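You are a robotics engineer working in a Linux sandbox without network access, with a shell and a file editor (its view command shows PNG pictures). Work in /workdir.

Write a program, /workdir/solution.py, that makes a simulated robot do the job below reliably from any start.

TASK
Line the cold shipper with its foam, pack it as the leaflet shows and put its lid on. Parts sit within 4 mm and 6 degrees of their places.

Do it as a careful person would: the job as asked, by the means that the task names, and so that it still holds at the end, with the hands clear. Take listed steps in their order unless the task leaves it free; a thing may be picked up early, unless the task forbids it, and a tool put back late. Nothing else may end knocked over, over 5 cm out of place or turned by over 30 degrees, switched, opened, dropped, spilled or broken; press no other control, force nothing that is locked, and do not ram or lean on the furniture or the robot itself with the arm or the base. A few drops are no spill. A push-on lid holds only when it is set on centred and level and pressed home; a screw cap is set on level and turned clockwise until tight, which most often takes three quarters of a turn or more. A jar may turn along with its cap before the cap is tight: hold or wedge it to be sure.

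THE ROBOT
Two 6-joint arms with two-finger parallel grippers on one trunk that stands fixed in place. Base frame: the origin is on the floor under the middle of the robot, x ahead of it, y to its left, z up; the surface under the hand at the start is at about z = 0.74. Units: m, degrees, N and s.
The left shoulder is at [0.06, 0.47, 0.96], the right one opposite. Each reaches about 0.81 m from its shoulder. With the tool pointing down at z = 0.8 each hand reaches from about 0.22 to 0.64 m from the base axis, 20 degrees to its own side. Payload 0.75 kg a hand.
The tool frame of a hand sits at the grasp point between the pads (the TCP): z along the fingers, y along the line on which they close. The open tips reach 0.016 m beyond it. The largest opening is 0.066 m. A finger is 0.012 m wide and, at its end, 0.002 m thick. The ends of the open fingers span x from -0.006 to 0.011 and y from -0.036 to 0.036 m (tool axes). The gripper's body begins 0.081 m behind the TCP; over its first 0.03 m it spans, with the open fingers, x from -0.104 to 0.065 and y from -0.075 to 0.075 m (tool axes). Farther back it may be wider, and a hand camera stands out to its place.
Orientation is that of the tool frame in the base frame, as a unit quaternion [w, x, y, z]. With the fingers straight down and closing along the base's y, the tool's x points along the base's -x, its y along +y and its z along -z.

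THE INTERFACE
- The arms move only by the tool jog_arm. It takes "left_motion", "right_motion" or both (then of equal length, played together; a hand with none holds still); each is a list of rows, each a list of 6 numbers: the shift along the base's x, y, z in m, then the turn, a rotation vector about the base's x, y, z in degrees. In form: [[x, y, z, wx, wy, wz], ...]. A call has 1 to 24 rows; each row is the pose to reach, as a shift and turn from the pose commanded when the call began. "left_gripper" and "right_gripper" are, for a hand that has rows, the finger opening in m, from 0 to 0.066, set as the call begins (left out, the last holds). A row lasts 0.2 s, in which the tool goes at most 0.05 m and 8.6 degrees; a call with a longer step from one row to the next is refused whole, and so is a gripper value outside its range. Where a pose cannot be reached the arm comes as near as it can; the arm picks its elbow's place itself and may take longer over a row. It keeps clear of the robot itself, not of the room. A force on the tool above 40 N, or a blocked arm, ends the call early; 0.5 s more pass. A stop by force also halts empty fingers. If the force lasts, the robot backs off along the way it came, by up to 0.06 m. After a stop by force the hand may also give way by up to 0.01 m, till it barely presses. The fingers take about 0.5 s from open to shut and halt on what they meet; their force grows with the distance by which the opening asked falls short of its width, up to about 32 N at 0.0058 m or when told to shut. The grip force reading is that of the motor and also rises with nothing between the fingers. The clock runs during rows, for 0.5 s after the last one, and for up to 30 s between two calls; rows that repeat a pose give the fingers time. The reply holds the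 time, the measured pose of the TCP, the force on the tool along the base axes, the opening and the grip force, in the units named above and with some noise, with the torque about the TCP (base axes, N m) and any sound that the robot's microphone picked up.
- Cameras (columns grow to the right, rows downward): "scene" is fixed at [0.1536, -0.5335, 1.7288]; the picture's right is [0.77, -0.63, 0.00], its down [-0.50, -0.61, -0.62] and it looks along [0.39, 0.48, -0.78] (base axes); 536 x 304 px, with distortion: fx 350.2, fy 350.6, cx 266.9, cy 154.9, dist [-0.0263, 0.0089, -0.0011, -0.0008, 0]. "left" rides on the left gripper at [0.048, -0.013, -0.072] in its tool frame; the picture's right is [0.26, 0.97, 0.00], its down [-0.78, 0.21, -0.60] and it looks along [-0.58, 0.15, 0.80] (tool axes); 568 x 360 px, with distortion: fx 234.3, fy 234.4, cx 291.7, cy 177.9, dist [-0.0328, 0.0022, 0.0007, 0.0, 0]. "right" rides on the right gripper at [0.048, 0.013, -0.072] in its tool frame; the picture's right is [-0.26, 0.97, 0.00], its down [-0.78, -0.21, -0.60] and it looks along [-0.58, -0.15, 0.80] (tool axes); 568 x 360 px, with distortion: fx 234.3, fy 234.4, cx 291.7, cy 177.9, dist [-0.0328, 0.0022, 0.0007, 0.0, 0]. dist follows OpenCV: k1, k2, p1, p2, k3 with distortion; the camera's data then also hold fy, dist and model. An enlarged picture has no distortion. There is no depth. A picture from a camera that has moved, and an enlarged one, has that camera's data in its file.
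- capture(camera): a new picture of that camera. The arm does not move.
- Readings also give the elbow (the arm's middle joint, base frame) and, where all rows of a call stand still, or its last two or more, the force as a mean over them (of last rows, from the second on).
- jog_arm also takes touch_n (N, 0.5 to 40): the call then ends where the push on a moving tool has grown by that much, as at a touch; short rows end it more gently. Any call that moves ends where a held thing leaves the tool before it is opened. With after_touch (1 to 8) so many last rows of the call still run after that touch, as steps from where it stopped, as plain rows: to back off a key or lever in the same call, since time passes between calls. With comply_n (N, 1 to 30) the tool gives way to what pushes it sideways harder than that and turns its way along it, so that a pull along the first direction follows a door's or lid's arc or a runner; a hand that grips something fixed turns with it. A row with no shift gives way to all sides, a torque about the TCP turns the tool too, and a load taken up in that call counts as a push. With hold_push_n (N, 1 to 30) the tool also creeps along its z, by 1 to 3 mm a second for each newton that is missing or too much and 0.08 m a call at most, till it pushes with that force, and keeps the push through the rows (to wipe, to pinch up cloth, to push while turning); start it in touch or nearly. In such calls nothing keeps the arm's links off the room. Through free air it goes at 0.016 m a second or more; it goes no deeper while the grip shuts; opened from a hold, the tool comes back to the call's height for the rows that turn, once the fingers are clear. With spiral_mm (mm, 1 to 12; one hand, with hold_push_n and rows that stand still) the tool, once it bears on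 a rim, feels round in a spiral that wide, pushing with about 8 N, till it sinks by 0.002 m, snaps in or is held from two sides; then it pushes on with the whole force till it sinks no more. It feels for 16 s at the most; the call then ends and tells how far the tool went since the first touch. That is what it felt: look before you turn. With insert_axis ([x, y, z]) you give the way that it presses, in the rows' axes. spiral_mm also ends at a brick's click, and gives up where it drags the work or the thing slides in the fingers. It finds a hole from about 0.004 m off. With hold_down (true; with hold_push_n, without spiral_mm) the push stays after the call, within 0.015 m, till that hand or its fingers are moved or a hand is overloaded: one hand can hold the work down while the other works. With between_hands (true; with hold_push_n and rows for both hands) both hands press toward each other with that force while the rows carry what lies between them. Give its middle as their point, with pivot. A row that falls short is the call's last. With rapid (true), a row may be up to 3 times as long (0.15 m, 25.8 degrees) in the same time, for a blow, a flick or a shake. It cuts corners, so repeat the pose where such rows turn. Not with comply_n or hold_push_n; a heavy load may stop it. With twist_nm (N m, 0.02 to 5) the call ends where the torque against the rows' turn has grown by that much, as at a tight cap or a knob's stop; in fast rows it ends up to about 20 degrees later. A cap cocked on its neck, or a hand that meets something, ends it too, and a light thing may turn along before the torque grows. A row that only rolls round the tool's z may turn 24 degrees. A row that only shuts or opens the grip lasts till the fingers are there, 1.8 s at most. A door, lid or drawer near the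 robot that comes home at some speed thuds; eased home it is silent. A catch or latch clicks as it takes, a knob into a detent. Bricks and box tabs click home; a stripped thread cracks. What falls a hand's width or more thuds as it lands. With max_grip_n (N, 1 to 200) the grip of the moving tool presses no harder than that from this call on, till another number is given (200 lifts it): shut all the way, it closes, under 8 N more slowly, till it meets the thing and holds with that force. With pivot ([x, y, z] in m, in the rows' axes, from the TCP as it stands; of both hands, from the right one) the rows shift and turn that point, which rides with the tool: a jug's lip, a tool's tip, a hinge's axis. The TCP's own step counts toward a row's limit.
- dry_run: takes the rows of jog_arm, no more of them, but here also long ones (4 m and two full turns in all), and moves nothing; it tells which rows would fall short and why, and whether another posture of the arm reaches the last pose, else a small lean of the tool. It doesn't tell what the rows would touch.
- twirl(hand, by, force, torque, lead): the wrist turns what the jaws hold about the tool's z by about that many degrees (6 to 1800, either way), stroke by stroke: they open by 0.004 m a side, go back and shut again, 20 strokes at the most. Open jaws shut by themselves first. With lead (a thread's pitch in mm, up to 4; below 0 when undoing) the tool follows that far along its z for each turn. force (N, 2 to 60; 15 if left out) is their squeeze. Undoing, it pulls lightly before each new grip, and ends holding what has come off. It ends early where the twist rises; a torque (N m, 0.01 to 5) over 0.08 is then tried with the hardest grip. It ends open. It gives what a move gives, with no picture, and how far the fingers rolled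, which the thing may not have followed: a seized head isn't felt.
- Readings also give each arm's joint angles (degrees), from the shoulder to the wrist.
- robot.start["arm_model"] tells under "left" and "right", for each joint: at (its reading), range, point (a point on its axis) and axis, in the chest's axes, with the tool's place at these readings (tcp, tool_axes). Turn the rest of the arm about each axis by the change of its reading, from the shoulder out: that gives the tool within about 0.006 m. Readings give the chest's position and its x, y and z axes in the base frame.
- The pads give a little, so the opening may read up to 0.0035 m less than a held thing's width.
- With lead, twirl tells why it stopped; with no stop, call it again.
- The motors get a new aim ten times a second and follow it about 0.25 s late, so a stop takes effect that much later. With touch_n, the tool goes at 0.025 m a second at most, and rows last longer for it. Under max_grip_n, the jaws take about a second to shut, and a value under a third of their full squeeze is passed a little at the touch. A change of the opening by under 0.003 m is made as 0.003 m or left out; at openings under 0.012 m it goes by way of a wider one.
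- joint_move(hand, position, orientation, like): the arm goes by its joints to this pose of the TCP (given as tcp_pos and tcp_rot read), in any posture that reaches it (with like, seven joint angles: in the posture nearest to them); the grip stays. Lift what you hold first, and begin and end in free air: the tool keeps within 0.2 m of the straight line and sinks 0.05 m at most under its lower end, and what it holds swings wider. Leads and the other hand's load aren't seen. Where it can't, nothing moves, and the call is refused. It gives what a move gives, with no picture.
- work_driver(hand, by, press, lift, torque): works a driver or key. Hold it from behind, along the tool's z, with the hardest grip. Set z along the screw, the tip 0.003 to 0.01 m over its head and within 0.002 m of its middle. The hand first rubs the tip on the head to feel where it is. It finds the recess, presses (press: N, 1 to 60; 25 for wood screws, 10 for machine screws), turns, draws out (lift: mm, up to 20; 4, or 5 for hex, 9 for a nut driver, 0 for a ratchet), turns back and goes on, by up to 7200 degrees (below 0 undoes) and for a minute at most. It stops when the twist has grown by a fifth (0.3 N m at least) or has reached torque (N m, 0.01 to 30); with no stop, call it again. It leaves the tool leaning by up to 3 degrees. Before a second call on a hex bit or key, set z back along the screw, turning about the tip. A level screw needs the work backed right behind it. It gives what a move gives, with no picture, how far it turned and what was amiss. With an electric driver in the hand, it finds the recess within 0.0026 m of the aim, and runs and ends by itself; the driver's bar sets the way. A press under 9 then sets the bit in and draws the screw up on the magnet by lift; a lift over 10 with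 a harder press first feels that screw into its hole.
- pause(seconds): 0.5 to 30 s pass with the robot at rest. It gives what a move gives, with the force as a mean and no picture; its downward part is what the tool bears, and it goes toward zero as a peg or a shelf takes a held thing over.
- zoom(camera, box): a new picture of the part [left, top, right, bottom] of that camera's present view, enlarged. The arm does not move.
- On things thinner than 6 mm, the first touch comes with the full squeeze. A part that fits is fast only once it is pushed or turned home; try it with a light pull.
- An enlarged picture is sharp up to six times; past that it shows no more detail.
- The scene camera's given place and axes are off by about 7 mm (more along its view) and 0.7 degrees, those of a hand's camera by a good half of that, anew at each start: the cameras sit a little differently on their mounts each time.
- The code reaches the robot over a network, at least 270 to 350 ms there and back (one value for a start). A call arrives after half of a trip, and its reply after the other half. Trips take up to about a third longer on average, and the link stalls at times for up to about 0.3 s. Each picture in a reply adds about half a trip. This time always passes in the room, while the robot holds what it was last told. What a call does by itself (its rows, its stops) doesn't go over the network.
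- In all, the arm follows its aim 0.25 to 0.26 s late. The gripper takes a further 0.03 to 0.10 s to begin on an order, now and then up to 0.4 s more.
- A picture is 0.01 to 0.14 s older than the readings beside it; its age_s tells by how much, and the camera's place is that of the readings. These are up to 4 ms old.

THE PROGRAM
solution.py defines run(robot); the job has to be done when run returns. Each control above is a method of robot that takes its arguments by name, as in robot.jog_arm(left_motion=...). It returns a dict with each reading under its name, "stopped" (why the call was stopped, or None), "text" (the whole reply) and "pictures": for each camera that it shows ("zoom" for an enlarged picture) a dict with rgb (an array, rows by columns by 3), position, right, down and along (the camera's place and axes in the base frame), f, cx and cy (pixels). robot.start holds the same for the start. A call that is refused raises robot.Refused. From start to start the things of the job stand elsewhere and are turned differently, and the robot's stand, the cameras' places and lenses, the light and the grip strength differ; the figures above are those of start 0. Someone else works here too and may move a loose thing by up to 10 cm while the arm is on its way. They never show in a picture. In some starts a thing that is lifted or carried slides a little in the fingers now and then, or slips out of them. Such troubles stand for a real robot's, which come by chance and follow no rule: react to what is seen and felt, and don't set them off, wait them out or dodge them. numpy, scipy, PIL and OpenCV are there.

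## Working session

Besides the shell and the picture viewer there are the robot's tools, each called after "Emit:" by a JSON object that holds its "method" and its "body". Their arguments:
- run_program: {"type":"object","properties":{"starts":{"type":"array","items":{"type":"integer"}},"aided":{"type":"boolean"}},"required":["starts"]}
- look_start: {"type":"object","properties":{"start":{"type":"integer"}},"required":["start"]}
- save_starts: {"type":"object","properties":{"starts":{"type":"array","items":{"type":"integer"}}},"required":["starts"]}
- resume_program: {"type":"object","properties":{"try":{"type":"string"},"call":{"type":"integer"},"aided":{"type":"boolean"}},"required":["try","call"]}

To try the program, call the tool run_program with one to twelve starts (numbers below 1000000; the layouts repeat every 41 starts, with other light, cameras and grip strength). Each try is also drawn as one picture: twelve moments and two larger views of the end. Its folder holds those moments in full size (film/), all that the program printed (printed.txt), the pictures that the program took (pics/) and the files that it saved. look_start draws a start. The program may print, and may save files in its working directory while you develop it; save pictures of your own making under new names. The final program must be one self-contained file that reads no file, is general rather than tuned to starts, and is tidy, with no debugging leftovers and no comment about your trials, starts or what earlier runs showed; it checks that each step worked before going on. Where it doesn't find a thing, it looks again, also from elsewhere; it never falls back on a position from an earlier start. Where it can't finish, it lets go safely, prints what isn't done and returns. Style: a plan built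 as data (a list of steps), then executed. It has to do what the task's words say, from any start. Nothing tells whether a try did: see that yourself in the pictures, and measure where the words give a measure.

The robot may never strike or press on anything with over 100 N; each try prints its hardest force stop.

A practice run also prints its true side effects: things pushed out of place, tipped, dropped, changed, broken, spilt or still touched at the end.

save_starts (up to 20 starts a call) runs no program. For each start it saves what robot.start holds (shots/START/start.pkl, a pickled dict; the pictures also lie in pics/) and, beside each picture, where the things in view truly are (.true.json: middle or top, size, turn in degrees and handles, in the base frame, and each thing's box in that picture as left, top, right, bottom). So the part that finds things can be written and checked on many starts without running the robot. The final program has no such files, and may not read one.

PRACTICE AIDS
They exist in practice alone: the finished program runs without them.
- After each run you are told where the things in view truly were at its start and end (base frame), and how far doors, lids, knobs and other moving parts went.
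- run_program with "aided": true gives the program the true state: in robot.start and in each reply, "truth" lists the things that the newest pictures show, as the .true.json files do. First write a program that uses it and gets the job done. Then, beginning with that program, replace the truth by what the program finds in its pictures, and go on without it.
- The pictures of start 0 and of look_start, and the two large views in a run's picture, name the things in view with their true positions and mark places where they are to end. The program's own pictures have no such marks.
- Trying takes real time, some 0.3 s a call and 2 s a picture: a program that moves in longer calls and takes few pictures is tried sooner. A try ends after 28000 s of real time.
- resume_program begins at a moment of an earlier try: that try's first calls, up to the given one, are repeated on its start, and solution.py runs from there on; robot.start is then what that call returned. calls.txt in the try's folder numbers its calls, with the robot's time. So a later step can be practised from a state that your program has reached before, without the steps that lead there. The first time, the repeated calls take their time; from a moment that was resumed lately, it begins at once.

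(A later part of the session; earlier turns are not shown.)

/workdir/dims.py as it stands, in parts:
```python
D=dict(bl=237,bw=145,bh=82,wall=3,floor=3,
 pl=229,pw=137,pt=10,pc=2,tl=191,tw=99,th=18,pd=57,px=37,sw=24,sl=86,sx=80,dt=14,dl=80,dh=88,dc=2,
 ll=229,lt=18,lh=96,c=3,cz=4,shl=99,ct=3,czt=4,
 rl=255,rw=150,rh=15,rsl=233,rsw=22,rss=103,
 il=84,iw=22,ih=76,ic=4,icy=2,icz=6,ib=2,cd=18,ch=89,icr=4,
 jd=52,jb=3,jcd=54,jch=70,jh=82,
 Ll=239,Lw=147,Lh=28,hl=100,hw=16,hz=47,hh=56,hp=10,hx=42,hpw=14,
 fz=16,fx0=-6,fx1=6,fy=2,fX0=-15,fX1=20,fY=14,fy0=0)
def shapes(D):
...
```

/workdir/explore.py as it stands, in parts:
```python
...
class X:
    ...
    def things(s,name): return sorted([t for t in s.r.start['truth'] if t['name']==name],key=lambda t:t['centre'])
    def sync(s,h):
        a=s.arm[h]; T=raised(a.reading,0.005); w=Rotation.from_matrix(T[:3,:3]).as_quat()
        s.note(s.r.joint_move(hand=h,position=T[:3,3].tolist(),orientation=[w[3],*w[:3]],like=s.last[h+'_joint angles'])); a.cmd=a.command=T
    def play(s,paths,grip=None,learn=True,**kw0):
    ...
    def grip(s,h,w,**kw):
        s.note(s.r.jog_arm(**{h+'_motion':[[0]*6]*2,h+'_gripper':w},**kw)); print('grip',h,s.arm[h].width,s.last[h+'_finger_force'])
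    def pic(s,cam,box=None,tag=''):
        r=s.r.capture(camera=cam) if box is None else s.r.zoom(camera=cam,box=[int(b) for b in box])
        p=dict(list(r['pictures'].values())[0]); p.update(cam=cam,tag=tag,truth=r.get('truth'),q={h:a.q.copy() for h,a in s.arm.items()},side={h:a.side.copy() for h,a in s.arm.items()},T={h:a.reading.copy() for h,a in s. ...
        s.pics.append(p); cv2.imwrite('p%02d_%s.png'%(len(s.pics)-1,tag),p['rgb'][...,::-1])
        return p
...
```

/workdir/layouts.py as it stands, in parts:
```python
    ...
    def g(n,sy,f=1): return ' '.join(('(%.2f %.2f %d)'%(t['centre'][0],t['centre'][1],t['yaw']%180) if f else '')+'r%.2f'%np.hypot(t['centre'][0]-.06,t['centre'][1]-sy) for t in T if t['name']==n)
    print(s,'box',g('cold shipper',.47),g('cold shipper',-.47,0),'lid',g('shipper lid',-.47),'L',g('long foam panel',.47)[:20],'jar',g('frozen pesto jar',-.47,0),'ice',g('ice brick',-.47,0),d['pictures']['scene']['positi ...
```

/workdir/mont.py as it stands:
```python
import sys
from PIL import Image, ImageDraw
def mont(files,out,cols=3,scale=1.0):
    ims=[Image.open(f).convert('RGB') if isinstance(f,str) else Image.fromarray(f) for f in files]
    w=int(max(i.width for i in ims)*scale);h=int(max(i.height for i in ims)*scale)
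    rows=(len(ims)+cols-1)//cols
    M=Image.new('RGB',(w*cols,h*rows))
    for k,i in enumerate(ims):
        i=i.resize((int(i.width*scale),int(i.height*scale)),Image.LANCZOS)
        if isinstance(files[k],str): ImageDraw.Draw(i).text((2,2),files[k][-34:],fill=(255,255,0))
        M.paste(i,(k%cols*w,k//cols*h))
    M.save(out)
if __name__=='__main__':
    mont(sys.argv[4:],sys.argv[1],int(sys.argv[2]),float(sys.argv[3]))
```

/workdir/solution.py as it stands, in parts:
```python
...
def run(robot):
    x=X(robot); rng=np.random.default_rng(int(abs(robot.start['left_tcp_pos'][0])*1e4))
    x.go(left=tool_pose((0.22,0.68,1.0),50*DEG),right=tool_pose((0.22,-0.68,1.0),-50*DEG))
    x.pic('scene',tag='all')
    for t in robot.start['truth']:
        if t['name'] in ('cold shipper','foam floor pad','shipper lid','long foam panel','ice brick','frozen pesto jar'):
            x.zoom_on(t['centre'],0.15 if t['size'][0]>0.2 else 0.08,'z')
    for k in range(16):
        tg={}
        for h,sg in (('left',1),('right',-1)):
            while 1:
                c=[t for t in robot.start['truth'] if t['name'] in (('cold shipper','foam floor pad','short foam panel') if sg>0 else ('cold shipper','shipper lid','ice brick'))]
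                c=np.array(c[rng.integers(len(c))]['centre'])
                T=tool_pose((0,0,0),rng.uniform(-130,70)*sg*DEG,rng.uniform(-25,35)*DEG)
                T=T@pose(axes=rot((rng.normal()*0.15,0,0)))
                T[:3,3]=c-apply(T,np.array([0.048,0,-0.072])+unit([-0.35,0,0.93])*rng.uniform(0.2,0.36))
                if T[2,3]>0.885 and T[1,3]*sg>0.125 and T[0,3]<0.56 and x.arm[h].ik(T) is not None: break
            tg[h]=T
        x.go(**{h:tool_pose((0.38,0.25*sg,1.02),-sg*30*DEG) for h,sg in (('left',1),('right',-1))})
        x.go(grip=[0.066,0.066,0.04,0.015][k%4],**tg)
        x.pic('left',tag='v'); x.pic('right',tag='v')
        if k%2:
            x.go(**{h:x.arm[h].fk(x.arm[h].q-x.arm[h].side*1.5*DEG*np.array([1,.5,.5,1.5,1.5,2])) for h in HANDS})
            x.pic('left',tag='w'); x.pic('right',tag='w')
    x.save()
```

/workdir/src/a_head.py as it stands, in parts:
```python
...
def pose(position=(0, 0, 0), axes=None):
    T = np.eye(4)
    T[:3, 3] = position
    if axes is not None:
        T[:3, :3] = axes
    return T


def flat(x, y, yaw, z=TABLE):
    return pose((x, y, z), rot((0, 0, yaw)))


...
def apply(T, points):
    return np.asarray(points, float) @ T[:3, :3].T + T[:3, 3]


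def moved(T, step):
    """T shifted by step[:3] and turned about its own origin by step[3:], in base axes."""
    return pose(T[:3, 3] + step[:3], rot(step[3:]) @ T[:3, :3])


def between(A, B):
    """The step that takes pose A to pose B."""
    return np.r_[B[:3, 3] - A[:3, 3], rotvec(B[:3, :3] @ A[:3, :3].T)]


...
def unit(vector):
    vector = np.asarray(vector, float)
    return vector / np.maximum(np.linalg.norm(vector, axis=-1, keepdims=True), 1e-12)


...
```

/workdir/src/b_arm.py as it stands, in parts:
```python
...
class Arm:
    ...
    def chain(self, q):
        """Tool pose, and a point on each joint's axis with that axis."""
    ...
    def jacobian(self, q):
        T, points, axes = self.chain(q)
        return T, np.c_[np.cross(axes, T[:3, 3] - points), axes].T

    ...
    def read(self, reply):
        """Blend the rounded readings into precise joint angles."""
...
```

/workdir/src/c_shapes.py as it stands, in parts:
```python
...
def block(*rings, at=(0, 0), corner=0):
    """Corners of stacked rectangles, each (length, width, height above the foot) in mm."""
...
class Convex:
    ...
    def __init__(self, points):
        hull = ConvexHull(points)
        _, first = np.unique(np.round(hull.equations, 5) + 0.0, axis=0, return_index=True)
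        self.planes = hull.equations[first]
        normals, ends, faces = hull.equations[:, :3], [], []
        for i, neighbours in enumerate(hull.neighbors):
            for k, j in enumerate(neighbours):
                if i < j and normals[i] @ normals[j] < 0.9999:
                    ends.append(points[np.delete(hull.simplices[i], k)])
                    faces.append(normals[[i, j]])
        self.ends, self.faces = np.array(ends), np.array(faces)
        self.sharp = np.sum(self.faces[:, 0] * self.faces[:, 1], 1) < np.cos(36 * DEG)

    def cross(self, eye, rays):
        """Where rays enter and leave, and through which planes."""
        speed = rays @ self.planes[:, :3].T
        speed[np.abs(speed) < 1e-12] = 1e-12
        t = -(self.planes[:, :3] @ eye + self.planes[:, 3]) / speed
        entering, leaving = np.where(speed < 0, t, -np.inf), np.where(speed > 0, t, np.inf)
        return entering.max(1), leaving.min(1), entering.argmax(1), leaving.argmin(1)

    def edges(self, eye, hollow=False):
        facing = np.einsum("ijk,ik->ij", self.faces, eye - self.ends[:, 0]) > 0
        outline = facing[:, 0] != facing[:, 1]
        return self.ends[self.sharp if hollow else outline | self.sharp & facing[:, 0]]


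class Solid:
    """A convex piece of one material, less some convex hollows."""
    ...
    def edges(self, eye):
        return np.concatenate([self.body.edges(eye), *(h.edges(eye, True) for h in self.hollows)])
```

```bash
cd /workdir && cat > src/e_picture.py <<'E'

# ---------------------------------------------------------------- pictures

# Per material: mean and spread of log(red/green), log(blue/green) and log(brightness).
COLOURS = [
    (BENCH, (-0.20, -0.26, 4.8), (0.11, 0.09, 0.5)),
    (CARD, (0.30, -0.45, 5.3), (0.09, 0.15, 0.3)),
    (CARD, (0.48, -0.70, 4.7), (0.13, 0.22, 0.5)),
    (FOAM, (0.07, -0.05, 5.2), (0.06, 0.07, 0.35)),
    (ICE, (-0.85, 0.38, 5.2), (0.40, 0.14, 0.5)),
    (CAP, (-0.60, -0.68, 4.9), (0.20, 0.20, 0.5)),
    (PESTO, (-0.05, -1.00, 4.3), (0.10, 0.40, 0.5)),
    (ROBOT, (0.05, 0.00, 3.7), (0.10, 0.12, 0.4)),
]
ALBEDO = np.array([0.3, 0.5, 0.9, 0.45, 0.4, 0.3, 0.15, 0.05, 0.3])


class Picture:
    """A picture, the frame of its camera, and how likely each pixel shows each material."""

    def __init__(self, data, camera):
        self.camera = camera
        self.f = np.array([data["f"], data.get("fy", data["f"])])
        self.centre = np.array([data["cx"], data["cy"]])
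        self.dist = data.get("dist", np.zeros(5))
        self.rgb = cv2.GaussianBlur(np.asarray(data["rgb"], np.float32), (0, 0), 0.6)
        self.size = np.array(self.rgb.shape[1::-1])
        self.chance = self.classify()

    def features(self):
        red, green, blue = cv2.split(np.log(self.rgb + 10))
        return np.dstack([red - green, blue - green, np.maximum(np.maximum(red, green), blue)])

    def classify(self):
        features = self.features()
        chance = np.zeros((*features.shape[:2], UNKNOWN + 1), np.float32)
        for material, mean, spread in COLOURS:
            off = (features - np.float32(mean)) / np.float32(spread)
            far = np.einsum("ijk,ijk->ij", off, off)
            chance[..., material] += (1 + far / 8) ** -5.5 / np.float32(np.prod(spread) ** 0.5)
        chance[..., UNKNOWN] = 1e-4
        chance /= chance.sum(2, keepdims=True)
        chance[..., TRAY] = chance[..., FOAM] + 0.5 * chance[..., ROBOT]
        return chance

    def pixels(self, plane):
        """Pixel places of points given on the plane at unit depth."""
        k1, k2, p1, p2, k3 = self.dist
        x, y = plane[..., 0], plane[..., 1]
        r2 = np.minimum(x * x + y * y, 4)
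        gain = 1 + r2 * (k1 + r2 * (k2 + r2 * k3))
        bent = np.stack([x * gain + 2 * p1 * x * y + p2 * (r2 + 2 * x * x),
                         y * gain + 2 * p2 * x * y + p1 * (r2 + 2 * y * y)], -1)
        return bent * self.f + self.centre

    def project(self, points):
        local = apply(inv(self.camera.world()), points)
        return self.pixels(np.clip(local[..., :2] / np.maximum(local[..., 2:], 1e-4), -9, 9))

    def contains(self, pixels, margin=1):
        return np.all((pixels >= margin) & (pixels <= self.size - 1 - margin), -1)

    def colours(self, pixels):
        return cv2.remap(self.rgb, pixels.astype(np.float32), None, cv2.INTER_LINEAR,
                         borderMode=cv2.BORDER_REPLICATE)

    def chances(self, pixels, material):
        index = np.clip(np.rint(pixels), 0, self.size - 1).astype(int)
        return self.chance[index[..., 1], index[..., 0], material]

E
cat > src/f_belief.py <<'E'

# ---------------------------------------------------------------- where everything is

def spread(shift, turn, squash=0.0):
    """Standard deviations of a frame's pose, from millimetres and degrees."""
    return np.r_[np.ones(3) * shift * MM, np.ones(3) * turn * DEG, squash]


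def on_bench(shift, turn):
    return spread((shift, shift, 0.1), (0.03, 0.03, turn))


def adjoint(T):
    """Maps a small motion in T's own axes to a twist in the base frame."""
    R = T[:3, :3]
    return np.block([[R, np.cross(T[:3, 3], R.T).T], [np.zeros((3, 3)), R]])


class Frame:
    """Something with an uncertain pose that rides on another frame, or on none."""

    def __init__(self, belief, name, local, doubt, parent=None, solids=(), soft_axis=1):
        self.belief, self.name, self.local, self.parent = belief, name, local, parent
        self.solids, self.soft_axis, self.squash = list(solids), soft_axis, 0.0
        self.slot = belief.extend(doubt)
        belief.frames.append(self)

    def base(self):
        return self.parent.world() if self.parent else np.eye(4)

    def base_twists(self):
        return self.parent.twists() if self.parent else np.zeros((6, len(self.belief.trial)))

    def world(self):
        step = self.belief.trial[self.slot]
        return self.base() @ self.local @ pose(step[:3], rot(step[3:6]))

    def shape(self):
        """The pose together with the squash that foam takes in a grip."""
        scale = np.ones(4)
        scale[self.soft_axis] += self.squash + self.belief.trial[self.slot][6]
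        return self.world() * scale

    def twists(self):
        """How each number of the belief's state moves this frame."""
        G = self.base_twists()
        G[:, self.slot][:, :6] += adjoint(self.world())
        return G

    def absorb(self, trial):
        step = trial[self.slot]
        self.local = self.local @ pose(step[:3], rot(step[3:6]))
        self.squash = float(np.clip(self.squash + step[6], -0.7, 0))

    def attach(self, parent):
        """Ride on another frame from now on, from the same place and with the same doubt."""
        T, G = self.world(), self.twists()
        self.parent = parent
        self.local = inv(self.base()) @ T
        change = np.eye(len(self.belief.trial))
        change[self.slot][:6] = np.linalg.solve(adjoint(T), G - self.base_twists())
        self.belief.cov = change @ self.belief.cov @ change.T

    def blur(self, doubt, about=(0, 0, 0)):
        """Add doubt; turns are about the given point of this frame."""
        root = np.diag(doubt)
        root[:6] = adjoint(pose(about)) @ root[:6]
        self.belief.cov[self.slot, self.slot] += root @ root.T

    def forget(self, keep):
        self.belief.cov[self.slot] *= keep
        self.belief.cov[:, self.slot] *= keep

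    def put(self, local, doubt, parent=None, about=(0, 0, 0)):
        self.local, self.parent, self.squash = local, parent, 0.0
        self.forget(0)
        self.blur(doubt, about)


class Tool(Frame):
    """The true pose of a hand: its joints are offset, sag under gravity and have play."""

    def __init__(self, belief, arm):
        super().__init__(belief, arm.hand + " hand", np.eye(4), WOBBLE, solids=GRIPPER)
        self.arm, self.q, self.play = arm, arm.q, np.zeros(6)
        self.errors = JOINT_ERRORS.ravel().copy()
        self.error_slot = belief.extend(JOINT_DOUBTS.ravel())

    def causes(self, q):
        """What each joint's offset, sag and play is multiplied by in this posture."""
        T, points, axes = self.arm.chain(q)
        centres = np.array([points[2], points[4], apply(T, (-0.01, 0, -0.11))])
        levers = np.cross(centres[None] - points[:, None], (0, 0, -1)) @ axes[..., None]
        return np.array([np.ones(6), np.sum(levers[..., 0] * BORNE, 1), self.play])

    def angles(self, q):
        errors = self.errors + self.belief.trial[self.error_slot]
        return q + np.sum(self.causes(q) * errors.reshape(3, 6), 0)

    def base(self):
        return self.arm.fk(self.angles(self.q))

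    def base_twists(self):
        _, points, axes = self.arm.chain(self.angles(self.q))
        G = np.zeros((6, len(self.belief.trial)))
        screws = np.c_[np.cross(points, axes), axes].T
        G[:, self.error_slot] = np.tile(screws, 3) * self.causes(self.q).ravel()
        return G

    def absorb(self, trial):
        super().absorb(trial)
        self.errors += trial[self.error_slot]

    def follow(self):
        """Take over the arm's new reading; what was learnt locally fades with the way."""
        way = self.arm.q - self.q
        self.q, self.play = self.arm.q, np.clip(self.play + way / (0.3 * DEG), -1, 1)
        keep = np.exp(-np.linalg.norm(way) / (60 * DEG))
        self.local = moved(np.eye(4), keep * between(np.eye(4), self.local))
        self.forget(keep)
        self.blur(WOBBLE * np.sqrt(1 - keep ** 2))

    def at(self, q):
        return self.arm.fk(self.angles(q)) @ self.local

    def solve(self, T, near=None):
        """The joint readings at which the hand is truly at T, or None."""
        true = self.arm.ik(T @ inv(self.local), near)
        if true is None:
            return None
        q = true
        for _ in range(3):
            q = true - (self.angles(q) - q)
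        return q


class Belief:
    """A Kalman filter over the poses of things, hands and cameras."""

    def __init__(self):
        self.frames, self.cov, self.trial = [], np.zeros((0, 0)), np.zeros(0)

    def extend(self, doubt):
        old = len(self.trial)
        self.cov = np.pad(self.cov, (0, len(doubt)))
        self.cov[old:, old:] = np.diag(np.square(doubt))
        self.trial = np.zeros(len(self.cov))
        return slice(old, len(self.cov))

    def commit(self, cov):
        for frame in self.frames:
            frame.absorb(self.trial)
        self.cov, self.trial = cov, np.zeros(len(cov))

    def cast(self, eye, rays, without=None):
        """Distance, material, surface normal and solid number of what each ray meets first."""
        depth = np.where(rays[:, 2] < -1e-6, (TABLE - eye[2]) / np.minimum(rays[:, 2], -1e-6), 99)
        material = np.where(depth < 99, BENCH, UNKNOWN)
        normal, number = np.tile([0.0, 0, 1], (len(rays), 1)), np.zeros(len(rays), int)
        count = 0
        for frame in self.frames:
            if not frame.solids or frame is without:
                continue
            back = np.linalg.inv(frame.shape())
            local_eye, local_rays = apply(back, eye), rays @ back[:3, :3].T
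            for solid in frame.solids:
                count += 1
                met, t, facing = solid.hit(local_eye, local_rays)
                first = t < depth[met]
                met = met[first]
                depth[met], number[met] = t[first], count if solid.exact else -1
                material[met], normal[met] = solid.material, unit(facing[first] @ back[:3, :3])
        return depth, material, normal, number

E
cat > src/g_track.py <<'E'

# ---------------------------------------------------------------- fitting shapes to edges

class Outline:
    """Points on the edges of some frames that a picture should show."""

    def __init__(self, belief, frames, picture):
        self.picture = picture
        camera = picture.camera.world()
        eye, R, f = camera[:3, 3], camera[:3, :3], picture.f[0]
        points, along, owner = self.sample(frames, eye, f)
        local, along = (points - eye) @ R, along @ R
        depth = np.maximum(local[:, 2], 1e-3)
        plane = local[:, :2] / depth[:, None]
        tangent = along[:, :2] - plane * along[:, 2:]
        seen = (depth > 0.02) & picture.contains(picture.pixels(np.clip(plane, -9, 9)), 4)
        seen = np.flatnonzero(seen & (np.linalg.norm(tangent, axis=1) > 0.15))
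        across = unit(tangent) @ [[0, 1], [-1, 0]]

        steps = np.array([-2.2, -0.2, 0, 0.2, 2.2])[:, None, None] / f
        rays = np.insert((plane[seen] + steps * across[seen]).reshape(-1, 2), 2, 1, axis=1)
        reach, material, normal, number = (
            a.reshape(5, len(seen), *a.shape[1:]) for a in belief.cast(eye, rays @ R.T))
        clear = (np.maximum(reach[1], reach[3]) > depth[seen] - 1.5 * MM) & (number.min(0) >= 0)
        clear &= (reach[2] > depth[seen] - 0.5 * MM)
        clear &= (material[0] == material[1]) & (material[3] == material[4])
        bold = material[1] != material[3]
        alone = np.minimum(np.sum(normal[0] * normal[1], 1), np.sum(normal[3] * normal[4], 1)) > 0.9
        fold = (np.sum(normal[1] * normal[3], 1) < 0.6) | (np.abs(reach[1] - reach[3]) > 0.02)
        chosen = clear & (bold | alone & fold & (material[1] != ROBOT))
        keep = seen[chosen]

        self.points, self.owner = points[keep], owner[keep]
        self.plane, self.across, self.bold = plane[keep], across[keep], bold[chosen]
        self.scale = f / depth[keep]
        self.sides = material[[1, 3]][:, chosen]
        self.behind = reach[[1, 3]][:, chosen] > depth[keep] + 4 * MM
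        light = np.log(ALBEDO[material] * (1.6 + normal[..., 2]))
        self.brighter = (light[3] - light[1])[chosen]

        pull = np.c_[self.across, -np.sum(self.across * self.plane, 1)] @ R.T * self.scale[:, None]
        wrench = np.c_[pull, np.cross(self.points, pull)]
        self.pull = pull
        self.jacobian = -wrench @ picture.camera.twists()
        for k, frame in enumerate(frames):
            mine = self.owner == k
            self.jacobian[mine] += wrench[mine] @ frame.twists()
            own = apply(np.linalg.inv(frame.shape()), self.points[mine])[:, frame.soft_axis]
            self.jacobian[mine, frame.slot.stop - 1] += own * (
                pull[mine] @ frame.world()[:3, frame.soft_axis])

    @staticmethod
    def sample(frames, eye, f):
        """Points every few pixels along the edges, their directions and their frames."""
        ends, owner = [], []
        for k, frame in enumerate(frames):
            shape = frame.shape()
            local_eye = apply(np.linalg.inv(shape), eye)
            for solid in frame.solids:
                if solid.exact:
                    ends.append(apply(shape, solid.edges(local_eye)))
                    owner += [k] * len(ends[-1])
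        ends = np.concatenate(ends)
        away = np.linalg.norm(ends - eye, axis=2)
        span = f * np.linalg.norm(np.diff(unit(ends - eye), axis=1)[:, 0], axis=1)
        counts = (span / np.clip(span.sum() / 500, 2.5, 8) + 0.6).astype(int)
        edge = np.repeat(np.arange(len(ends)), counts)
        share = (np.arange(len(edge)) - (np.cumsum(counts) - counts)[edge] + 0.5) / counts[edge]
        share = share * away[edge, 0] / (share * away[edge, 0] + (1 - share) * away[edge, 1])
        run = ends[edge, 1] - ends[edge, 0]
        return ends[edge, 0] + share[:, None] * run, unit(run), np.array(owner)[edge]

    def evidence(self, reach):
        """How much like its edge each step across looks, and where exactly that edge lies."""
        picture, steps = self.picture, np.arange(-reach - 3, reach + 4)
        across = self.across[:, None] / picture.f[0]
        line = self.plane[:, None] + steps[:, None] * across
        lines = [picture.pixels(line + k * across @ [[0, 1], [-1, 0]]) for k in (-1.5, 0, 1.5)]
        colour = np.mean([picture.colours(pixels) for pixels in lines], 0)
        change = (colour[:, 2:] - colour[:, :-2]) / 2
        slope = np.linalg.norm(change, axis=2)
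        before, here, after = slope[:, 1:-3], slope[:, 2:-2], slope[:, 3:-1]
        place = steps[3:-3] + np.clip(
            0.5 * (after - before) / np.maximum(2 * here - before - after, 1e-6), -0.5, 0.5)
        level = 2.5 + 0.025 * colour[:, 3:-3].mean(2)
        score = (here >= before) * (here > after) * here ** 2 / (here ** 2 + level ** 2)
        score *= 0.75 + 0.25 * np.minimum(here / (6 * level), 1)

        parts = [slice(0, -6), slice(6, None)], [slice(1, -5), slice(5, -1)]
        chance = [np.mean([picture.chances(pixels, side[:, None]) for pixels in lines], 0)
                  for side in self.sides]
        for k in (0, 1):
            fits = np.maximum(*(chance[k][:, part[k]] for part in parts))
            other = np.minimum(*(chance[1 - k][:, part[k]] for part in parts))
            vague = np.isin(self.sides[k], (BENCH, UNKNOWN, PESTO)) | self.behind[k] & self.bold
            fits = np.maximum(fits, vague[:, None] * 0.7 * (1 - other))
            score *= 0.08 + 0.92 * np.minimum(1.5 * fits, 1)
        grey = np.isin(self.sides, (FOAM, TRAY)).all(0) | ~self.bold
        wrong = change[:, 2:-2].sum(2) * self.brighter[:, None] < 0
        score[wrong & (grey & (np.abs(self.brighter) > 0.25))[:, None]] *= 0.3
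        return score * picture.contains(lines[1][:, 3:-3]), place


def align(A, origin, score, place, weight, guesses, widths):
    """Slide each guess to the edges near it, ever more narrowly; return the best one."""
    reach, rows = score.shape[1] // 2, np.arange(len(A))
    for width in widths:
        bell = np.exp(-0.5 * (np.arange(-int(3 * width) - 1, int(3 * width) + 2) / width) ** 2)
        mass = ndimage.convolve1d(score, bell, axis=1, mode="constant")
        sharp = ndimage.convolve1d(score ** 2, bell, axis=1, mode="constant")
        aim = ndimage.convolve1d(score ** 2 * place, bell, axis=1, mode="constant") / (sharp + 1e-9)
        mass[:, [0, -1]] = 0
        worth = np.log(0.15 + np.minimum(mass, 1))

        def cells(guesses):
            return np.clip(np.rint(guesses @ A.T - origin) + reach, 0, 2 * reach).astype(int)

        def best(guesses, count):
            merit = 2 * worth[rows, cells(guesses)] @ weight - 0.5 * np.sum(guesses ** 2, 1)
            return guesses[np.argsort(-merit)[:count]]

        guesses = best(guesses, 40)
        for _ in range(4):
            cell = cells(guesses)
            trust = weight * mass[rows, cell] / (mass[rows, cell] + 0.25) * 4 / max(width, 1)
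            information = (trust[:, None] * A.T) @ A + np.eye(A.shape[1])
            pull = (trust * (aim[rows, cell] + origin)) @ A
            guesses = np.linalg.solve(information, pull[..., None])[..., 0]
    return best(guesses, 1)[0]


class Fit:
    """The best match of some frames' edges to pictures, within what the belief allows."""

    def __init__(self, belief, frames, pictures):
        self.belief, self.quality, self.support, self.surprise = belief, 0.0, 0.0, 0.0
        values, vectors = np.linalg.eigh(belief.cov)
        self.root = vectors * np.sqrt(np.maximum(values, 0))
        for turn in range(6):
            self.outlines = [Outline(belief, frames, picture) for picture in pictures]
            self.outlines = [o for o in self.outlines if len(o.points) >= 8]
            if not self.outlines:
                self.quality = self.support = 0.0
                break
            if self.improve(wide=turn == 0) < (0.7 if turn else 0.3):
                break
        self.trial, belief.trial = belief.trial, np.zeros(len(belief.trial))

    def improve(self, wide):
        """One round of matching; returns how far it moved the edges, in pixels."""
        H = np.concatenate([o.jacobian for o in self.outlines])
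        U, sizes, Vt = np.linalg.svd(H @ self.root, full_matrices=False)
        rank = max(1, int(np.sum(sizes > 0.02)))
        A, self.basis = U[:, :rank] * sizes[:rank], self.root @ Vt[:rank].T
        origin = H @ self.belief.trial
        doubt = np.percentile(np.linalg.norm(A, axis=1), 90)
        reach = int(np.clip(3 * doubt + 5, 7, 90 if wide else 12))
        score, place = (np.concatenate(a) for a in zip(*(o.evidence(reach) for o in self.outlines)))
        share = np.concatenate([np.where(o.bold, 1, 0.5) * min(0.5, 50 / len(o.bold))
                                for o in self.outlines])

        random = np.random.default_rng(0)
        guesses = np.linalg.lstsq(A, origin, rcond=None)[0][None]
        if wide:
            others = random.normal(size=(int(np.clip(60 * doubt ** 2, 200, 5000)), rank))
        else:
            step = np.minimum(1, 2.0 * np.sqrt(len(A)) / sizes[:rank])
            others = guesses + step * random.normal(size=(60, rank))
        widths = [w for w in (12, 6, 3) if w <= reach / 4] + [1.6, 0.9]
        found = align(A, origin, score, place, share, np.r_[guesses, others], widths)

        noise = np.concatenate([0.45 ** 2 + (0.3 * MM * o.scale) ** 2 for o in self.outlines])
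        for _ in range(4):
            miss = place - (A @ found - origin)[:, None]
            match = score * np.exp(-0.5 * miss ** 2 / (0.8 + 2 * noise[:, None]))
            self.match = match.max(1)
            self.aim = place[np.arange(len(A)), match.argmax(1)]
            trust = share * self.match / (self.match + 0.2) / noise
            self.information = (trust * A.T) @ A + np.eye(rank)
            found = np.linalg.solve(self.information, (trust * (self.aim + origin)) @ A)
        self.belief.trial = self.basis @ found
        self.support = share @ np.minimum(self.match / 0.5, 1)
        self.quality, self.surprise = self.support / share.sum(), np.linalg.norm(found)
        return np.percentile(np.abs(A @ found - origin), 90)

    def good(self, quality=0.5):
        return self.quality > quality and self.support > 6 and self.surprise < 7

    def accept(self):
        gain = np.eye(len(self.information)) - np.linalg.inv(self.information)
        self.belief.trial = self.trial
        self.belief.commit(self.belief.cov - self.basis @ gain @ self.basis.T)

E
cat > off.py <<'E'
import os; os.environ['OPENBLAS_NUM_THREADS']='1'
import pickle,time,sys
for f in ('a_head','b_arm','c_shapes','e_picture','f_belief','g_track'): exec(compile(open(f'/workdir/src/{f}.py').read(),f,'exec'))
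exec(open('/workdir/dims.py').read())
if os.path.exists('/workdir/dims.pkl'): D.update(pickle.load(open('/workdir/dims.pkl','rb')))
from mont import mont
np.set_printoptions(suppress=True,linewidth=200)
WOBBLE=spread(3,1.2)
JOINT_ERRORS=np.zeros((3,6)); JOINT_DOUBTS=np.array([[1,1.5,1.5,2,2.5,2],[0,2,4,10,10,0],[.1,.1,.1,.2,.2,.2]])*DEG
BORNE=np.array([[0,0,0],[1,.7,1],[0,.7,1],[0,0,1],[0,0,1],[0,0,1]])
GRIPPER=[Solid(ROBOT,block((70,170,-150),(70,170,-85)),exact=False),Solid(ROBOT,block((70,60,-130),(70,60,-80),at=(-70,0)),exact=False)]
def fbase(s): return [Solid(ROBOT,MM*np.array([(x,s*y,z) for z,xs,ys in ((-20,(-3,20),(0,14)),(-33,(-4,31),(0,24)),(-50,(-6,31),(0,27)),(-80,(-9,22),(0,30))) for x in xs for y in ys]),exact=False)]
KIND={'cold shipper':'box','foam floor pad':'pad','long foam panel':'long','short foam panel':'short','ice brick':'brick','frozen pesto jar':'jar','shipper lid':'lid'}
def draw(pic,fits,scale=1):
    im=cv2.resize(pic.rgb.astype(np.uint8),None,fx=scale,fy=scale,interpolation=cv2.INTER_CUBIC)
    for f in fits:
        k=0
        for o in f.outlines:
            m=f.match[k:k+len(o.points)]; k+=len(m)
            if o.picture is not pic: continue
            for u,mm,b in zip(pic.pixels(o.plane),m,o.bold):
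                cv2.circle(im,tuple(int(v) for v in ((u+.5)*scale-.5)*16),12,((255,255,0) if b else (0,255,255)) if mm>0.25 else (255,0,0),-1,cv2.LINE_AA,4)
    return im
class W:
    def __init__(s,st,exact=True):
        s.b=b=Belief(); s.S=S=shapes(D); s.arm={h:Arm(h,st) for h in HANDS}; s.tool={h:Tool(b,s.arm[h]) for h in HANDS}; s.cam={}; s.fing={}
        for c,p in st['pictures'].items():
            C=pose(p['position'],Rotation.from_matrix(np.c_[p['right'],p['down'],p['along']]).as_matrix())
            s.cam[c]=Frame(b,c,C,spread((6,6,10),0.6)) if c=='scene' else Frame(b,c,inv(s.arm[c].home)@C,spread(3,0.4),s.tool[c])
        for h in HANDS: s.fing[h]=[Frame(b,n,np.eye(4),spread(0.1,0.05),s.tool[h],S[n]+fbase(sg)) for n,sg in (('fingerm',-1),('fingerp',1))]
        s.things=[]
        for t in st['truth']:
            if t['name'] in KIND:
                k=KIND[t['name']]; s.things.append(Frame(b,k,flat(*t['centre'][:2],(t['yaw']+90*(k=='brick'))*DEG),on_bench(0.4,0.35),None,S[k]))
        L=min([t.local for t in s.things if t.name=='long'],key=lambda T:T[0,3])
        s.things.append(Frame(b,'rack',L.copy(),on_bench(0.2,0.05),None,S['rack']))
        s.things.sort(key=lambda t:['box','pad','lid','rack','brick','jar','short','long'].index(t.name))
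    def set(s,p):
        for h in HANDS:
            s.arm[h].q=p['q'][h]; s.tool[h].follow(); s.tool[h].play=p['side'][h]
            for f,sg in zip(s.fing[h],(-1,1)): f.put(pose((0,sg*p['width'][h]/2,0)),spread(0.1,0.05),s.tool[h])
        return Picture(p,s.cam[p['cam']])
def process(run,verbose=True,n=None):
    P,st=pickle.load(open(run+'/pics.pkl','rb')); w=W(st); ims=[]; rec=[]
    for i,p in enumerate(P[:n]):
        t0=time.time(); pic=w.set(p); fits=[]; txt=''
        groups=[[t] for t in w.things]
        groups.sort(key=lambda g:-Outline(w.b,g,pic).bold.sum()*(1 if g[0].name in('box','pad','lid') else 0.3))
        if p['cam']!='scene': groups=[w.fing[p['cam']]]+groups
        ok=[]
        for g in groups:
            f=Fit(w.b,g,[pic])
            if f.support>0: txt+=' %s %.2f/%d/%.1f%s'%(g[0].name,f.quality,f.support,f.surprise,'' if f.good(0.4) else '!'); fits.append(f)
            if f.good(0.4): f.accept(); ok.append(g)
        if verbose: print(i,p['cam'],'%.1fs'%(time.time()-t0),txt)
        ims.append(draw(pic,fits))
        obs=[]
        for g in ok:
            for fr in g:
                o=Outline(w.b,[fr],pic)
                if len(o.points)<8: continue
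                sc,pl=o.evidence(8); T=fr.world()
                obs.append(dict(kind=fr.name,id=w.b.frames.index(fr),T=T,X=o.points,pull=o.pull,score=sc.astype(np.float32),place=pl.astype(np.float32),bold=o.bold,scale=o.scale))
        C=pic.camera.world(); uv=np.stack(np.meshgrid(np.linspace(-1.3,1.3,90),np.linspace(-.8,.8,56)),-1).reshape(-1,2)*234/pic.f+(pic.size/2-pic.centre)/pic.f
        px=pic.pixels(uv); k=pic.contains(px); uv=uv[k]; px=np.rint(px[k]).astype(int); rays=np.c_[uv,np.ones(len(uv))]@C[:3,:3].T
        d,m,nn,num=w.b.cast(C[:3,3],rays); X=C[:3,3]+d[:,None]*rays
        rec.append(dict(i=i,cam=p['cam'],tag=p['tag'],C=C,obs=obs,q=p['q'],side=p['side'],tool={h:w.tool[h].world() for h in HANDS},col=(pic.rgb[px[:,1],px[:,0]],m,num,X.astype(np.float32)),Cread=pose(p['position'],Rotation.from_matrix(np.c_[p['right'],p['down'],p['along']]).as_matrix())))
    return w,ims,rec
if __name__=='__main__':
    w,ims,rec=process(f'runs/009_start{sys.argv[1]}',n=int(sys.argv[2]))
    mont([ims[int(k)] for k in sys.argv[3:]],'m.png',3,1)
    for h in HANDS: print((w.tool[h].errors.reshape(3,6)/DEG).round(2))
E
sed -i 's/fz=16,fx0=-6,fx1=6,fy=2,fX0=-15,fX1=20,fY=14/fz=16,fx0=0,fx1=11,fy=2,fX0=-3,fX1=19,fY=12/' dims.py; python3 off.py 1 18 1 2 3 5 6 9 10 11 12
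```

```text
0 scene 0.4s  pad 0.95/47/1.2 lid 0.83/37/0.8 box 0.99/41/1.8 rack 0.89/44/4.5 brick 0.81/18/0.9 long 0.95/19/2.7 long 0.98/19/1.9 jar 1.00/18/0.9 brick 1.00/14/2.3 jar 0.96/14/0.8 short 0.94/11/0.9 short 0.93/10/1.0
1 scene 0.4s  box 0.99/33/5.5 pad 0.93/46/1.9 brick 0.92/39/2.8 brick 0.93/40/3.7 rack 0.75/26/3.0 short 0.87/33/4.6 jar 1.00/9/6.4 long 0.77/2/1.2!
2 scene 0.2s  pad 0.91/44/0.8 box 0.97/32/0.8 rack 0.73/30/1.6 short 0.89/35/1.5 short 0.76/16/2.2
3 scene 0.4s  rack 0.68/29/1.1 long 0.96/36/3.0 long 0.97/46/2.5 box 1.00/29/0.5 short 0.91/36/1.7 short 0.89/35/0.8
4 scene 0.2s  brick 0.87/35/1.9 box 1.00/29/1.4 brick 0.84/30/2.0 lid 0.98/4/0.9!
5 scene 0.2s  jar 0.89/40/4.0 brick 0.86/5/0.9!
6 scene 0.3s  pad 0.88/35/1.4 rack 0.56/24/0.8 box 0.99/33/0.2 long 0.97/46/0.7 long 0.95/36/0.8 short 0.90/35/0.9 short 0.95/34/0.5
7 scene 0.2s  brick 0.89/35/0.4 box 0.99/33/3.2 jar 0.96/15/3.6 brick 1.00/13/0.4
8 scene 0.2s  jar 0.81/36/1.2 brick 0.84/20/0.5
9 scene 0.2s  lid 0.96/41/1.5 brick 0.89/38/0.8 jar 0.95/23/0.5
10 left 0.7s  fingerm 0.88/44/2.1 pad 0.76/36/1.1 box 0.99/39/5.0 rack 0.94/39/4.5 lid 0.92/7/1.6 jar 0.95/18/1.8 long 0.91/21/4.3 long 0.99/13/1.0 short 0.96/27/4.5 short 1.00/15/3.3 jar 1.00/19/2.5 brick 1.00/18/1.3 brick 0.96/11/0.4
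11 right 0.5s  fingerm 0.93/46/2.1 lid 0.88/38/1.6 box 0.93/32/6.0 brick 0.87/38/5.4 brick 0.88/36/2.4 jar 0.98/45/4.1 long 0.61/9/0.5 rack 0.86/5/0.6!
12 left 0.5s  fingerm 0.97/48/1.1 pad 0.92/41/4.0 box 0.97/36/2.6 lid 0.87/37/2.9 long 0.91/41/1.9 rack 0.55/20/2.1 long 0.75/29/1.9 short 0.92/28/3.4 jar 0.98/31/2.8 brick 0.95/22/3.3 jar 0.65/14/2.5 brick 0.97/18/3.4 short 0.89/10/1.1
13 right 0.4s  fingerm 0.94/47/1.1 lid 0.93/38/2.8 box 1.00/34/3.9 brick 0.88/37/1.2 brick 0.93/40/2.6 jar 0.99/30/1.6
14 left 0.5s  fingerm 0.97/48/1.0 pad 0.92/41/1.6 box 0.97/36/2.7 lid 0.88/37/2.5 long 0.99/41/1.7 long 0.79/30/2.6 rack 0.55/20/1.0 short 0.88/29/2.9 jar 0.98/31/2.7 brick 0.96/21/3.1 brick 0.97/18/4.2 short 0.86/15/2.8 jar 0.60/7/1.2
15 right 0.3s  fingerm 0.95/47/0.9 lid 0.93/38/2.9 box 0.97/33/2.6 brick 0.91/38/2.5 brick 0.90/37/2.4 jar 0.98/28/1.7 jar 1.00/9/0.7
16 left 0.4s  fingerm 0.98/47/2.8 pad 0.92/44/3.0 rack 0.79/39/4.0 box 1.00/25/4.8 short 0.92/22/1.2 long 0.98/32/1.8 short 0.97/23/0.9 long 0.72/19/1.0
17 right 0.3s  fingerm 0.99/49/2.9 lid 0.92/38/1.4
[[-1.92  1.2  -0.52  2.8   3.09 -4.81]
 [ 0.    0.13 -2.55 -3.9  -0.15  0.  ]
 [ 0.02  0.03  0.01  0.04 -0.02  0.2 ]]
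[[-1.59 -0.03 -0.59  5.4   0.65 -2.76]
 [ 0.    0.26 -1.21 -2.29  7.   -0.  ]
 [ 0.08  0.05 -0.02  0.03  0.01  0.02]]
```

View /workdir/m.png

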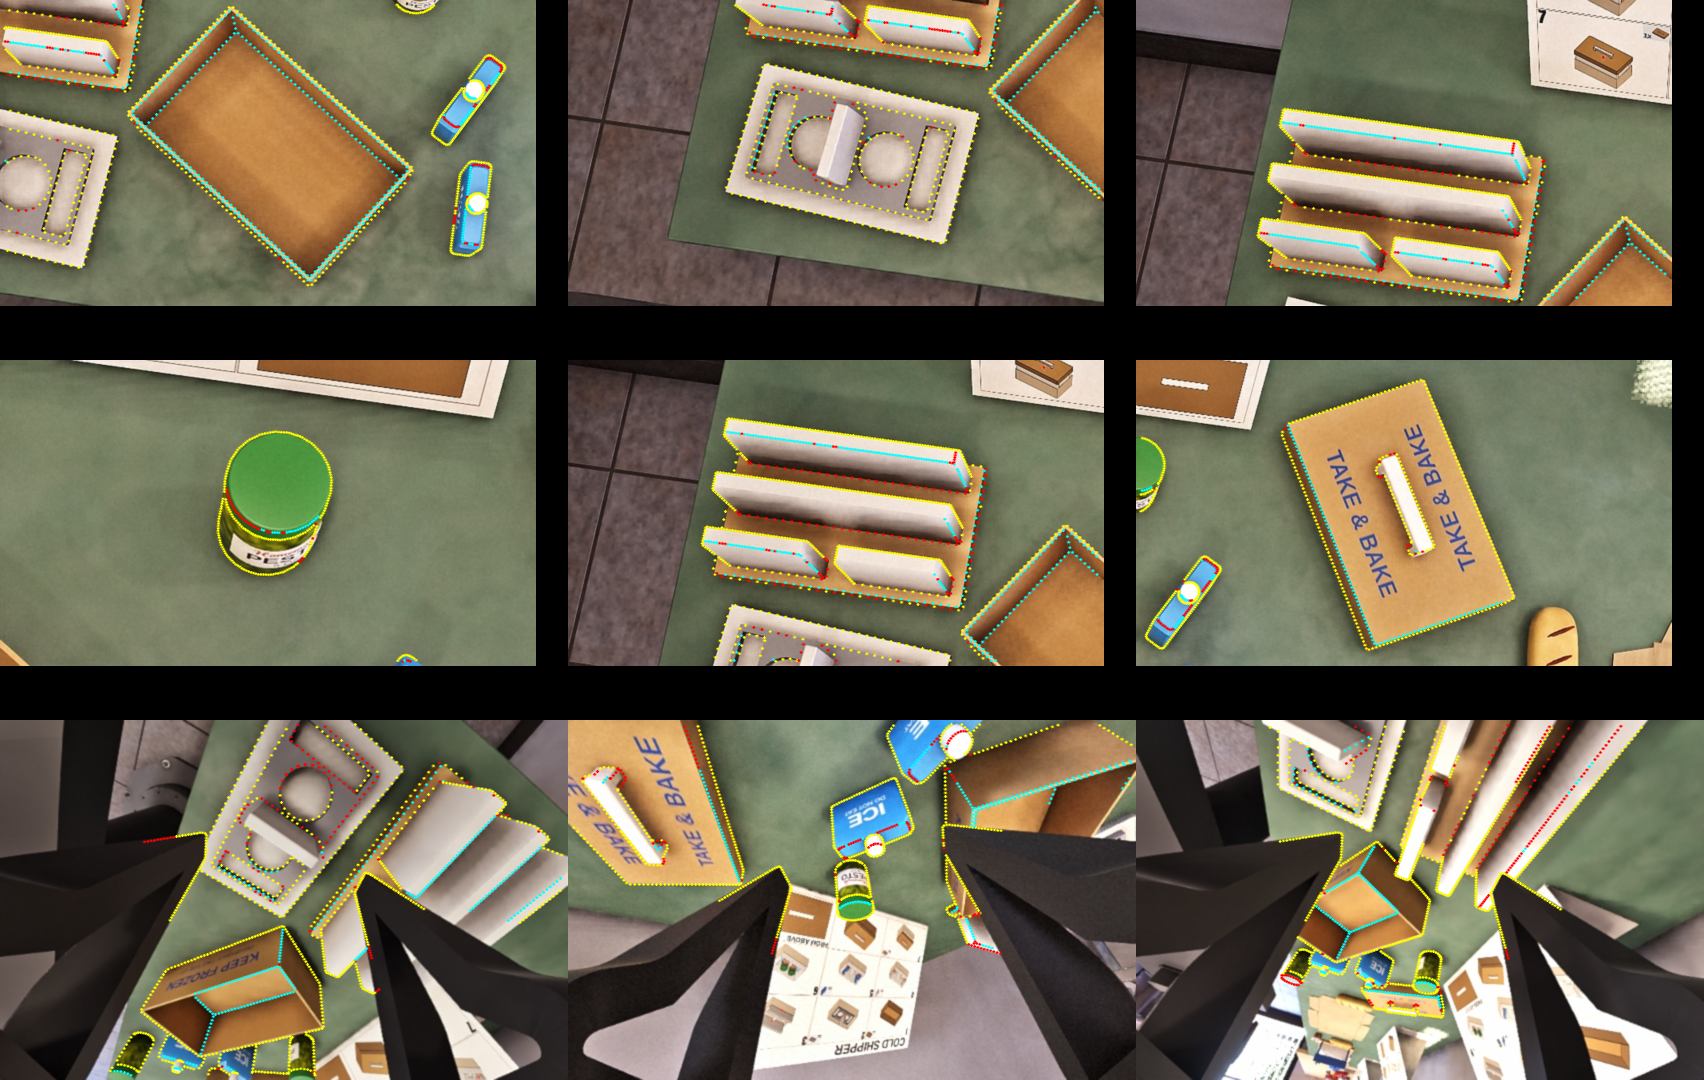

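```bash
cd /workdir && sed -i 's/        hull = ConvexHull(points)/        hull, self.points = ConvexHull(points), points/' src/c_shapes.py && cat > fitdims.py <<'E'
from off import *
import off
from multiprocessing import Pool
def job(s): return process(f'runs/009_start{s}',False)[2]
FIX='bl bw bh pl pw dh ll lt lh shl il iw ch jcd jh Ll Lw hh fz c cz pc ib jb'.split()
if __name__=='__main__':
    R=dict(zip((0,1,5,9,18),Pool(2).map(job,(0,1,5,9,18)))); pickle.dump(R,open('rec.pkl','wb'))
    names=[k for k in D if k not in FIX]
    def verts(S): return {k:np.concatenate([c.points for s in v for c in [s.body,*s.hollows]]) for k,v in S.items()}
    S=shapes(D); V=verts(S); dV={k:[] for k in V}
    for n in names:
        V2=verts(shapes({**D,n:D[n]+0.01}))
        for k in V: dV[k].append((V2[k]-V[k])/0.01)
    E={}
    for k,v in S.items():
        e=[];o=0
        for s in v:
            for c in [s.body,*s.hollows]:
                e.append(o+np.linalg.norm(c.ends[:,:,None]-c.points,axis=3).argmin(2)); o+=len(c.points)
        E[k]=np.concatenate(e); dV[k]=np.array(dV[k])
    G=[]
    for s,rec in R.items():
        for r in rec:
            for o in r['obs']:
                k=o['kind']; X=apply(inv(o['T']),o['X']); a,b=V[k][E[k][:,0]],V[k][E[k][:,1]]
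                t=np.clip(np.einsum('ijk,jk->ij',X[:,None]-a,b-a)/np.sum((b-a)**2,1),0,1); e=np.linalg.norm(a+t[...,None]*(b-a)-X[:,None],axis=2).argmin(1); t=t[np.arange(len(X)),e]
                pl=o['pull']@o['T'][:3,:3]
                J=np.einsum('pij,ij->ip',dV[k][:,E[k][e,0]]*(1-t[:,None])+dV[k][:,E[k][e,1]]*t[:,None],pl)
                N=np.c_[pl*0.7*MM,np.cross(X,pl)*0.25*DEG]*(0.15 if k.startswith('fing') else 1)
                if np.median(o['scale'])>650: G.append((J,N,o['score'],o['place'],np.where(o['bold'],1,0.5)*min(1,100/len(X))/(0.2+(0.3*MM*o['scale'])**2)))
    p=np.zeros(len(names)); nu=[np.zeros(6) for g in G]
    for sg in (3,3,2,2,1.5,1.5,1,1,1,1):
        H=np.eye(len(p))*3; g=np.zeros(len(p)); keep=[]
        for (J,N,sc,pl,sh),n in zip(G,nu):
            m=sc*np.exp(-0.5*((pl-(J@p+N@n)[:,None])/sg)**2); d=pl[np.arange(len(J)),m.argmax(1)]; w=sh*m.max(1)/(m.max(1)+0.2)
            K=np.linalg.inv((w*N.T)@N*0.3+np.eye(6))*0.3; B=(w*J.T)@N
            H+=(w*J.T)@J-B@K@B.T; g+=(w*d)@J-B@K@((w*d)@N); keep.append((K,w,d))
        p=np.linalg.solve(H,g); nu=[K@((w*(d-J@p))@N) for (K,w,d),(J,N,*_) in zip(keep,G)]
    print(' '.join('%s=%.1f(%+.1f)'%(n,D[n]+x,x) for n,x in zip(names,p)))
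    pickle.dump({n:round(D[n]+x,2) for n,x in zip(names,p)},open('dims.pkl','wb'))
E
for i in 1 2 3 4; do python3 fitdims.py > fd.txt 2>&1; done; cat fd.txt
```

```text
wall=3.2(-0.0) floor=4.2(-0.0) pt=9.5(-0.0) tl=192.9(-0.0) tw=101.1(-0.0) th=18.8(-0.0) pd=55.8(-0.0) px=36.1(+0.0) sw=23.7(-0.0) sl=85.8(-0.0) sx=79.8(-0.0) dt=10.7(+0.0) dl=71.3(+0.0) dc=2.9(+0.0) ct=1.9(-0.0) czt=5.9(+0.3) rl=252.4(-0.1) rw=150.1(-0.1) rh=15.5(+0.0) rsl=232.7(+0.0) rsw=10.2(+0.0) rss=95.6(+0.0) ih=74.2(-0.0) ic=5.5(-0.0) icy=2.8(+0.0) icz=6.3(+0.0) cd=17.2(-0.0) icr=4.2(+0.0) jd=53.9(+0.0) jch=69.2(-0.0) Lh=32.1(+0.0) hl=98.9(+0.0) hw=15.6(+0.0) hz=45.6(+0.0) hp=8.6(+0.0) hx=44.6(+0.0) hpw=14.2(+0.0) fx0=0.8(-0.0) fx1=10.8(-0.0) fy=1.5(-0.0) fX0=-5.1(-0.0) fX1=19.9(+0.0) fY=11.7(-0.1) fy0=0.3(+0.0)
```

```bash
cd /workdir && python3 - <<'E'
import cv2,glob,numpy as np
from mont import mont
def crop(n,x,y,w=100,h=64,run='008_start7',g=1):
    im=cv2.imread(glob.glob(f'runs/{run}/p{n:02d}_*.png')[0])[...,::-1]
    im=((im/255.)**g*255).astype(np.uint8)
    return cv2.resize(np.ascontiguousarray(im[y:y+h,x:x+w]),None,fx=4,fy=4,interpolation=cv2.INTER_CUBIC)
mont([crop(40,80,100,g=2),crop(40,330,260,g=2),crop(41,160,65,g=2),crop(4,80,175,g=2),crop(13,420,50),crop(22,245,15),crop(10,280,10,run='005_start0'),crop(10,380,40,run='005_start0')],'m.png',4,1)
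E
cat > armerr.py <<'E'
from off import *
from scipy.optimize import least_squares
R=pickle.load(open('rec.pkl','rb')); U=np.repeat([MM,DEG],3)
for s,rec in R.items():
    P,st=pickle.load(open(f'runs/009_start{s}/pics.pkl','rb')); w=W(st)
    for h in HANDS:
        rs=[r for r in rec if r['cam']==h and sum(len(o['X']) for o in r['obs'] if o['kind'][0]!='f')>500]; t=w.tool[h]; M=w.cam[h].local
        ca=[]
        for r in rs: t.play=r['side'][h]; ca.append(t.causes(r['q'][h]))
        def res(x,raw=False):
            e=x[:18].reshape(3,6)*JOINT_DOUBTS*2; Mx=M@pose(x[18:21]*3*MM,rot(x[21:]*0.4*DEG))
            o=np.array([between(np.eye(4),inv(t.arm.fk(r['q'][h]+(c*e).sum(0)))@r['C']@inv(Mx))/U for r,c in zip(rs,ca)])
            return o if raw else np.r_[(o/[.7,.7,.7,.2,.2,.2]).ravel(),x]
        x=least_squares(res,np.zeros(24),loss='soft_l1',f_scale=2).x
        e=x[:18].reshape(3,6)*JOINT_DOUBTS*2/DEG
        print(s,h,len(rs),'off',e[0].round(1),'sag',e[1,1:5].round(1),'play',e[2].round(2),'mount',(x[18:21]*3).round(1),(x[21:]*.4).round(1),'rms',(1.48*np.median(np.abs(res(x,True)),0)).round(2))
E
python3 armerr.py
```

```text
0 left 17 off [-1.1  0.5  1.   2.7  1.  -6.4] sag [-0.3 -2.8 -3.2  0.1] play [ 0.    0.07  0.04 -0.    0.   -0.  ] mount [-0.2  2.9 -0.1] [-0.3 -0.7 -0.4] rms [0.73 0.81 0.97 0.17 0.18 0.07]
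0 right 16 off [ 1.3  0.  -0.7 -2.6 -0.8  2.5] sag [ 0.2  1.3  5.  -3.3] play [0.01 0.06 0.03 0.06 0.02 0.04] mount [-0.2  3.  -0.7] [-0.3 -0.1 -0.1] rms [0.52 0.35 0.49 0.15 0.15 0.08]
1 left 20 off [-1.5  1.3 -0.2  2.6  1.9 -1.2] sag [-0.8 -1.4 -6.  -3.2] play [-0.03  0.    0.06  0.01  0.05  0.  ] mount [4.8 0.7 2.5] [-0.  -0.  -0.1] rms [1.11 1.16 0.72 0.18 0.11 0.14]
1 right 11 off [-0.6 -1.3  1.   2.3 -1.9  0.9] sag [ 0.5  0.3 -1.1 -4.5] play [0.03 0.01 0.01 0.08 0.05 0.11] mount [ 0.9 -1.   2.7] [-0.3 -0.4 -0.3] rms [0.43 0.4  0.46 0.09 0.11 0.09]
5 left 16 off [ 0.3 -2.1  1.7 -0.5 -2.6 -0.1] sag [ 0.7  0.6  7.5 -2.9] play [ 0.03 -0.03 -0.07  0.05  0.01  0.03] mount [ 3.5  1.4 -1.6] [-0.3 -0.2 -0.2] rms [0.64 1.43 0.39 0.25 0.15 0.12]
5 right 18 off [-1.   1.7 -1.1  1.1  3.1  0.7] sag [-0.6 -1.1 -3.9  0.3] play [-0.04  0.01  0.04  0.01  0.09  0.02] mount [-3.8  2.8 -2. ] [0.2 0.1 0.1] rms [0.72 1.36 0.54 0.3  0.22 0.18]
9 left 21 off [ 0.6  1.1 -0.9 -2.1  1.4  0.8] sag [-0.4  0.  -4.7  0.5] play [-0.    0.04  0.09  0.01  0.09  0.04] mount [-0.5 -1.2  1.4] [ 0.  -0.1 -0. ] rms [0.49 0.73 0.46 0.16 0.31 0.14]
9 right 12 off [-0.5  2.3 -2.6 -0.2  2.   0.7] sag [-1.3  3.  -9.1 -9.3] play [-0.02  0.02  0.03 -0.02  0.06 -0.02] mount [-1.   1.9 -2.3] [ 0.4 -0.2 -0.1] rms [0.99 0.76 0.67 0.12 0.21 0.08]
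18 left 20 off [ 1.7  0.4  0.2 -4.2  0.4  2.6] sag [-0.2 -1.1  1.   0.4] play [ 0.02 -0.03 -0.01  0.05  0.02  0.02] mount [3.7 2.9 2.2] [-0.1  0.  -0.1] rms [0.57 0.98 0.63 0.46 0.25 0.11]
18 right 12 off [-1.4  0.8  0.5  2.7  1.8 -1.7] sag [-0.5 -2.  -8.3 -7.5] play [-0.01  0.02  0.05  0.01  0.07  0.03] mount [  0.4   0.1 -13. ] [0.2 0.4 0.2] rms [0.27 1.47 0.67 0.22 0.11 0.1 ]
```

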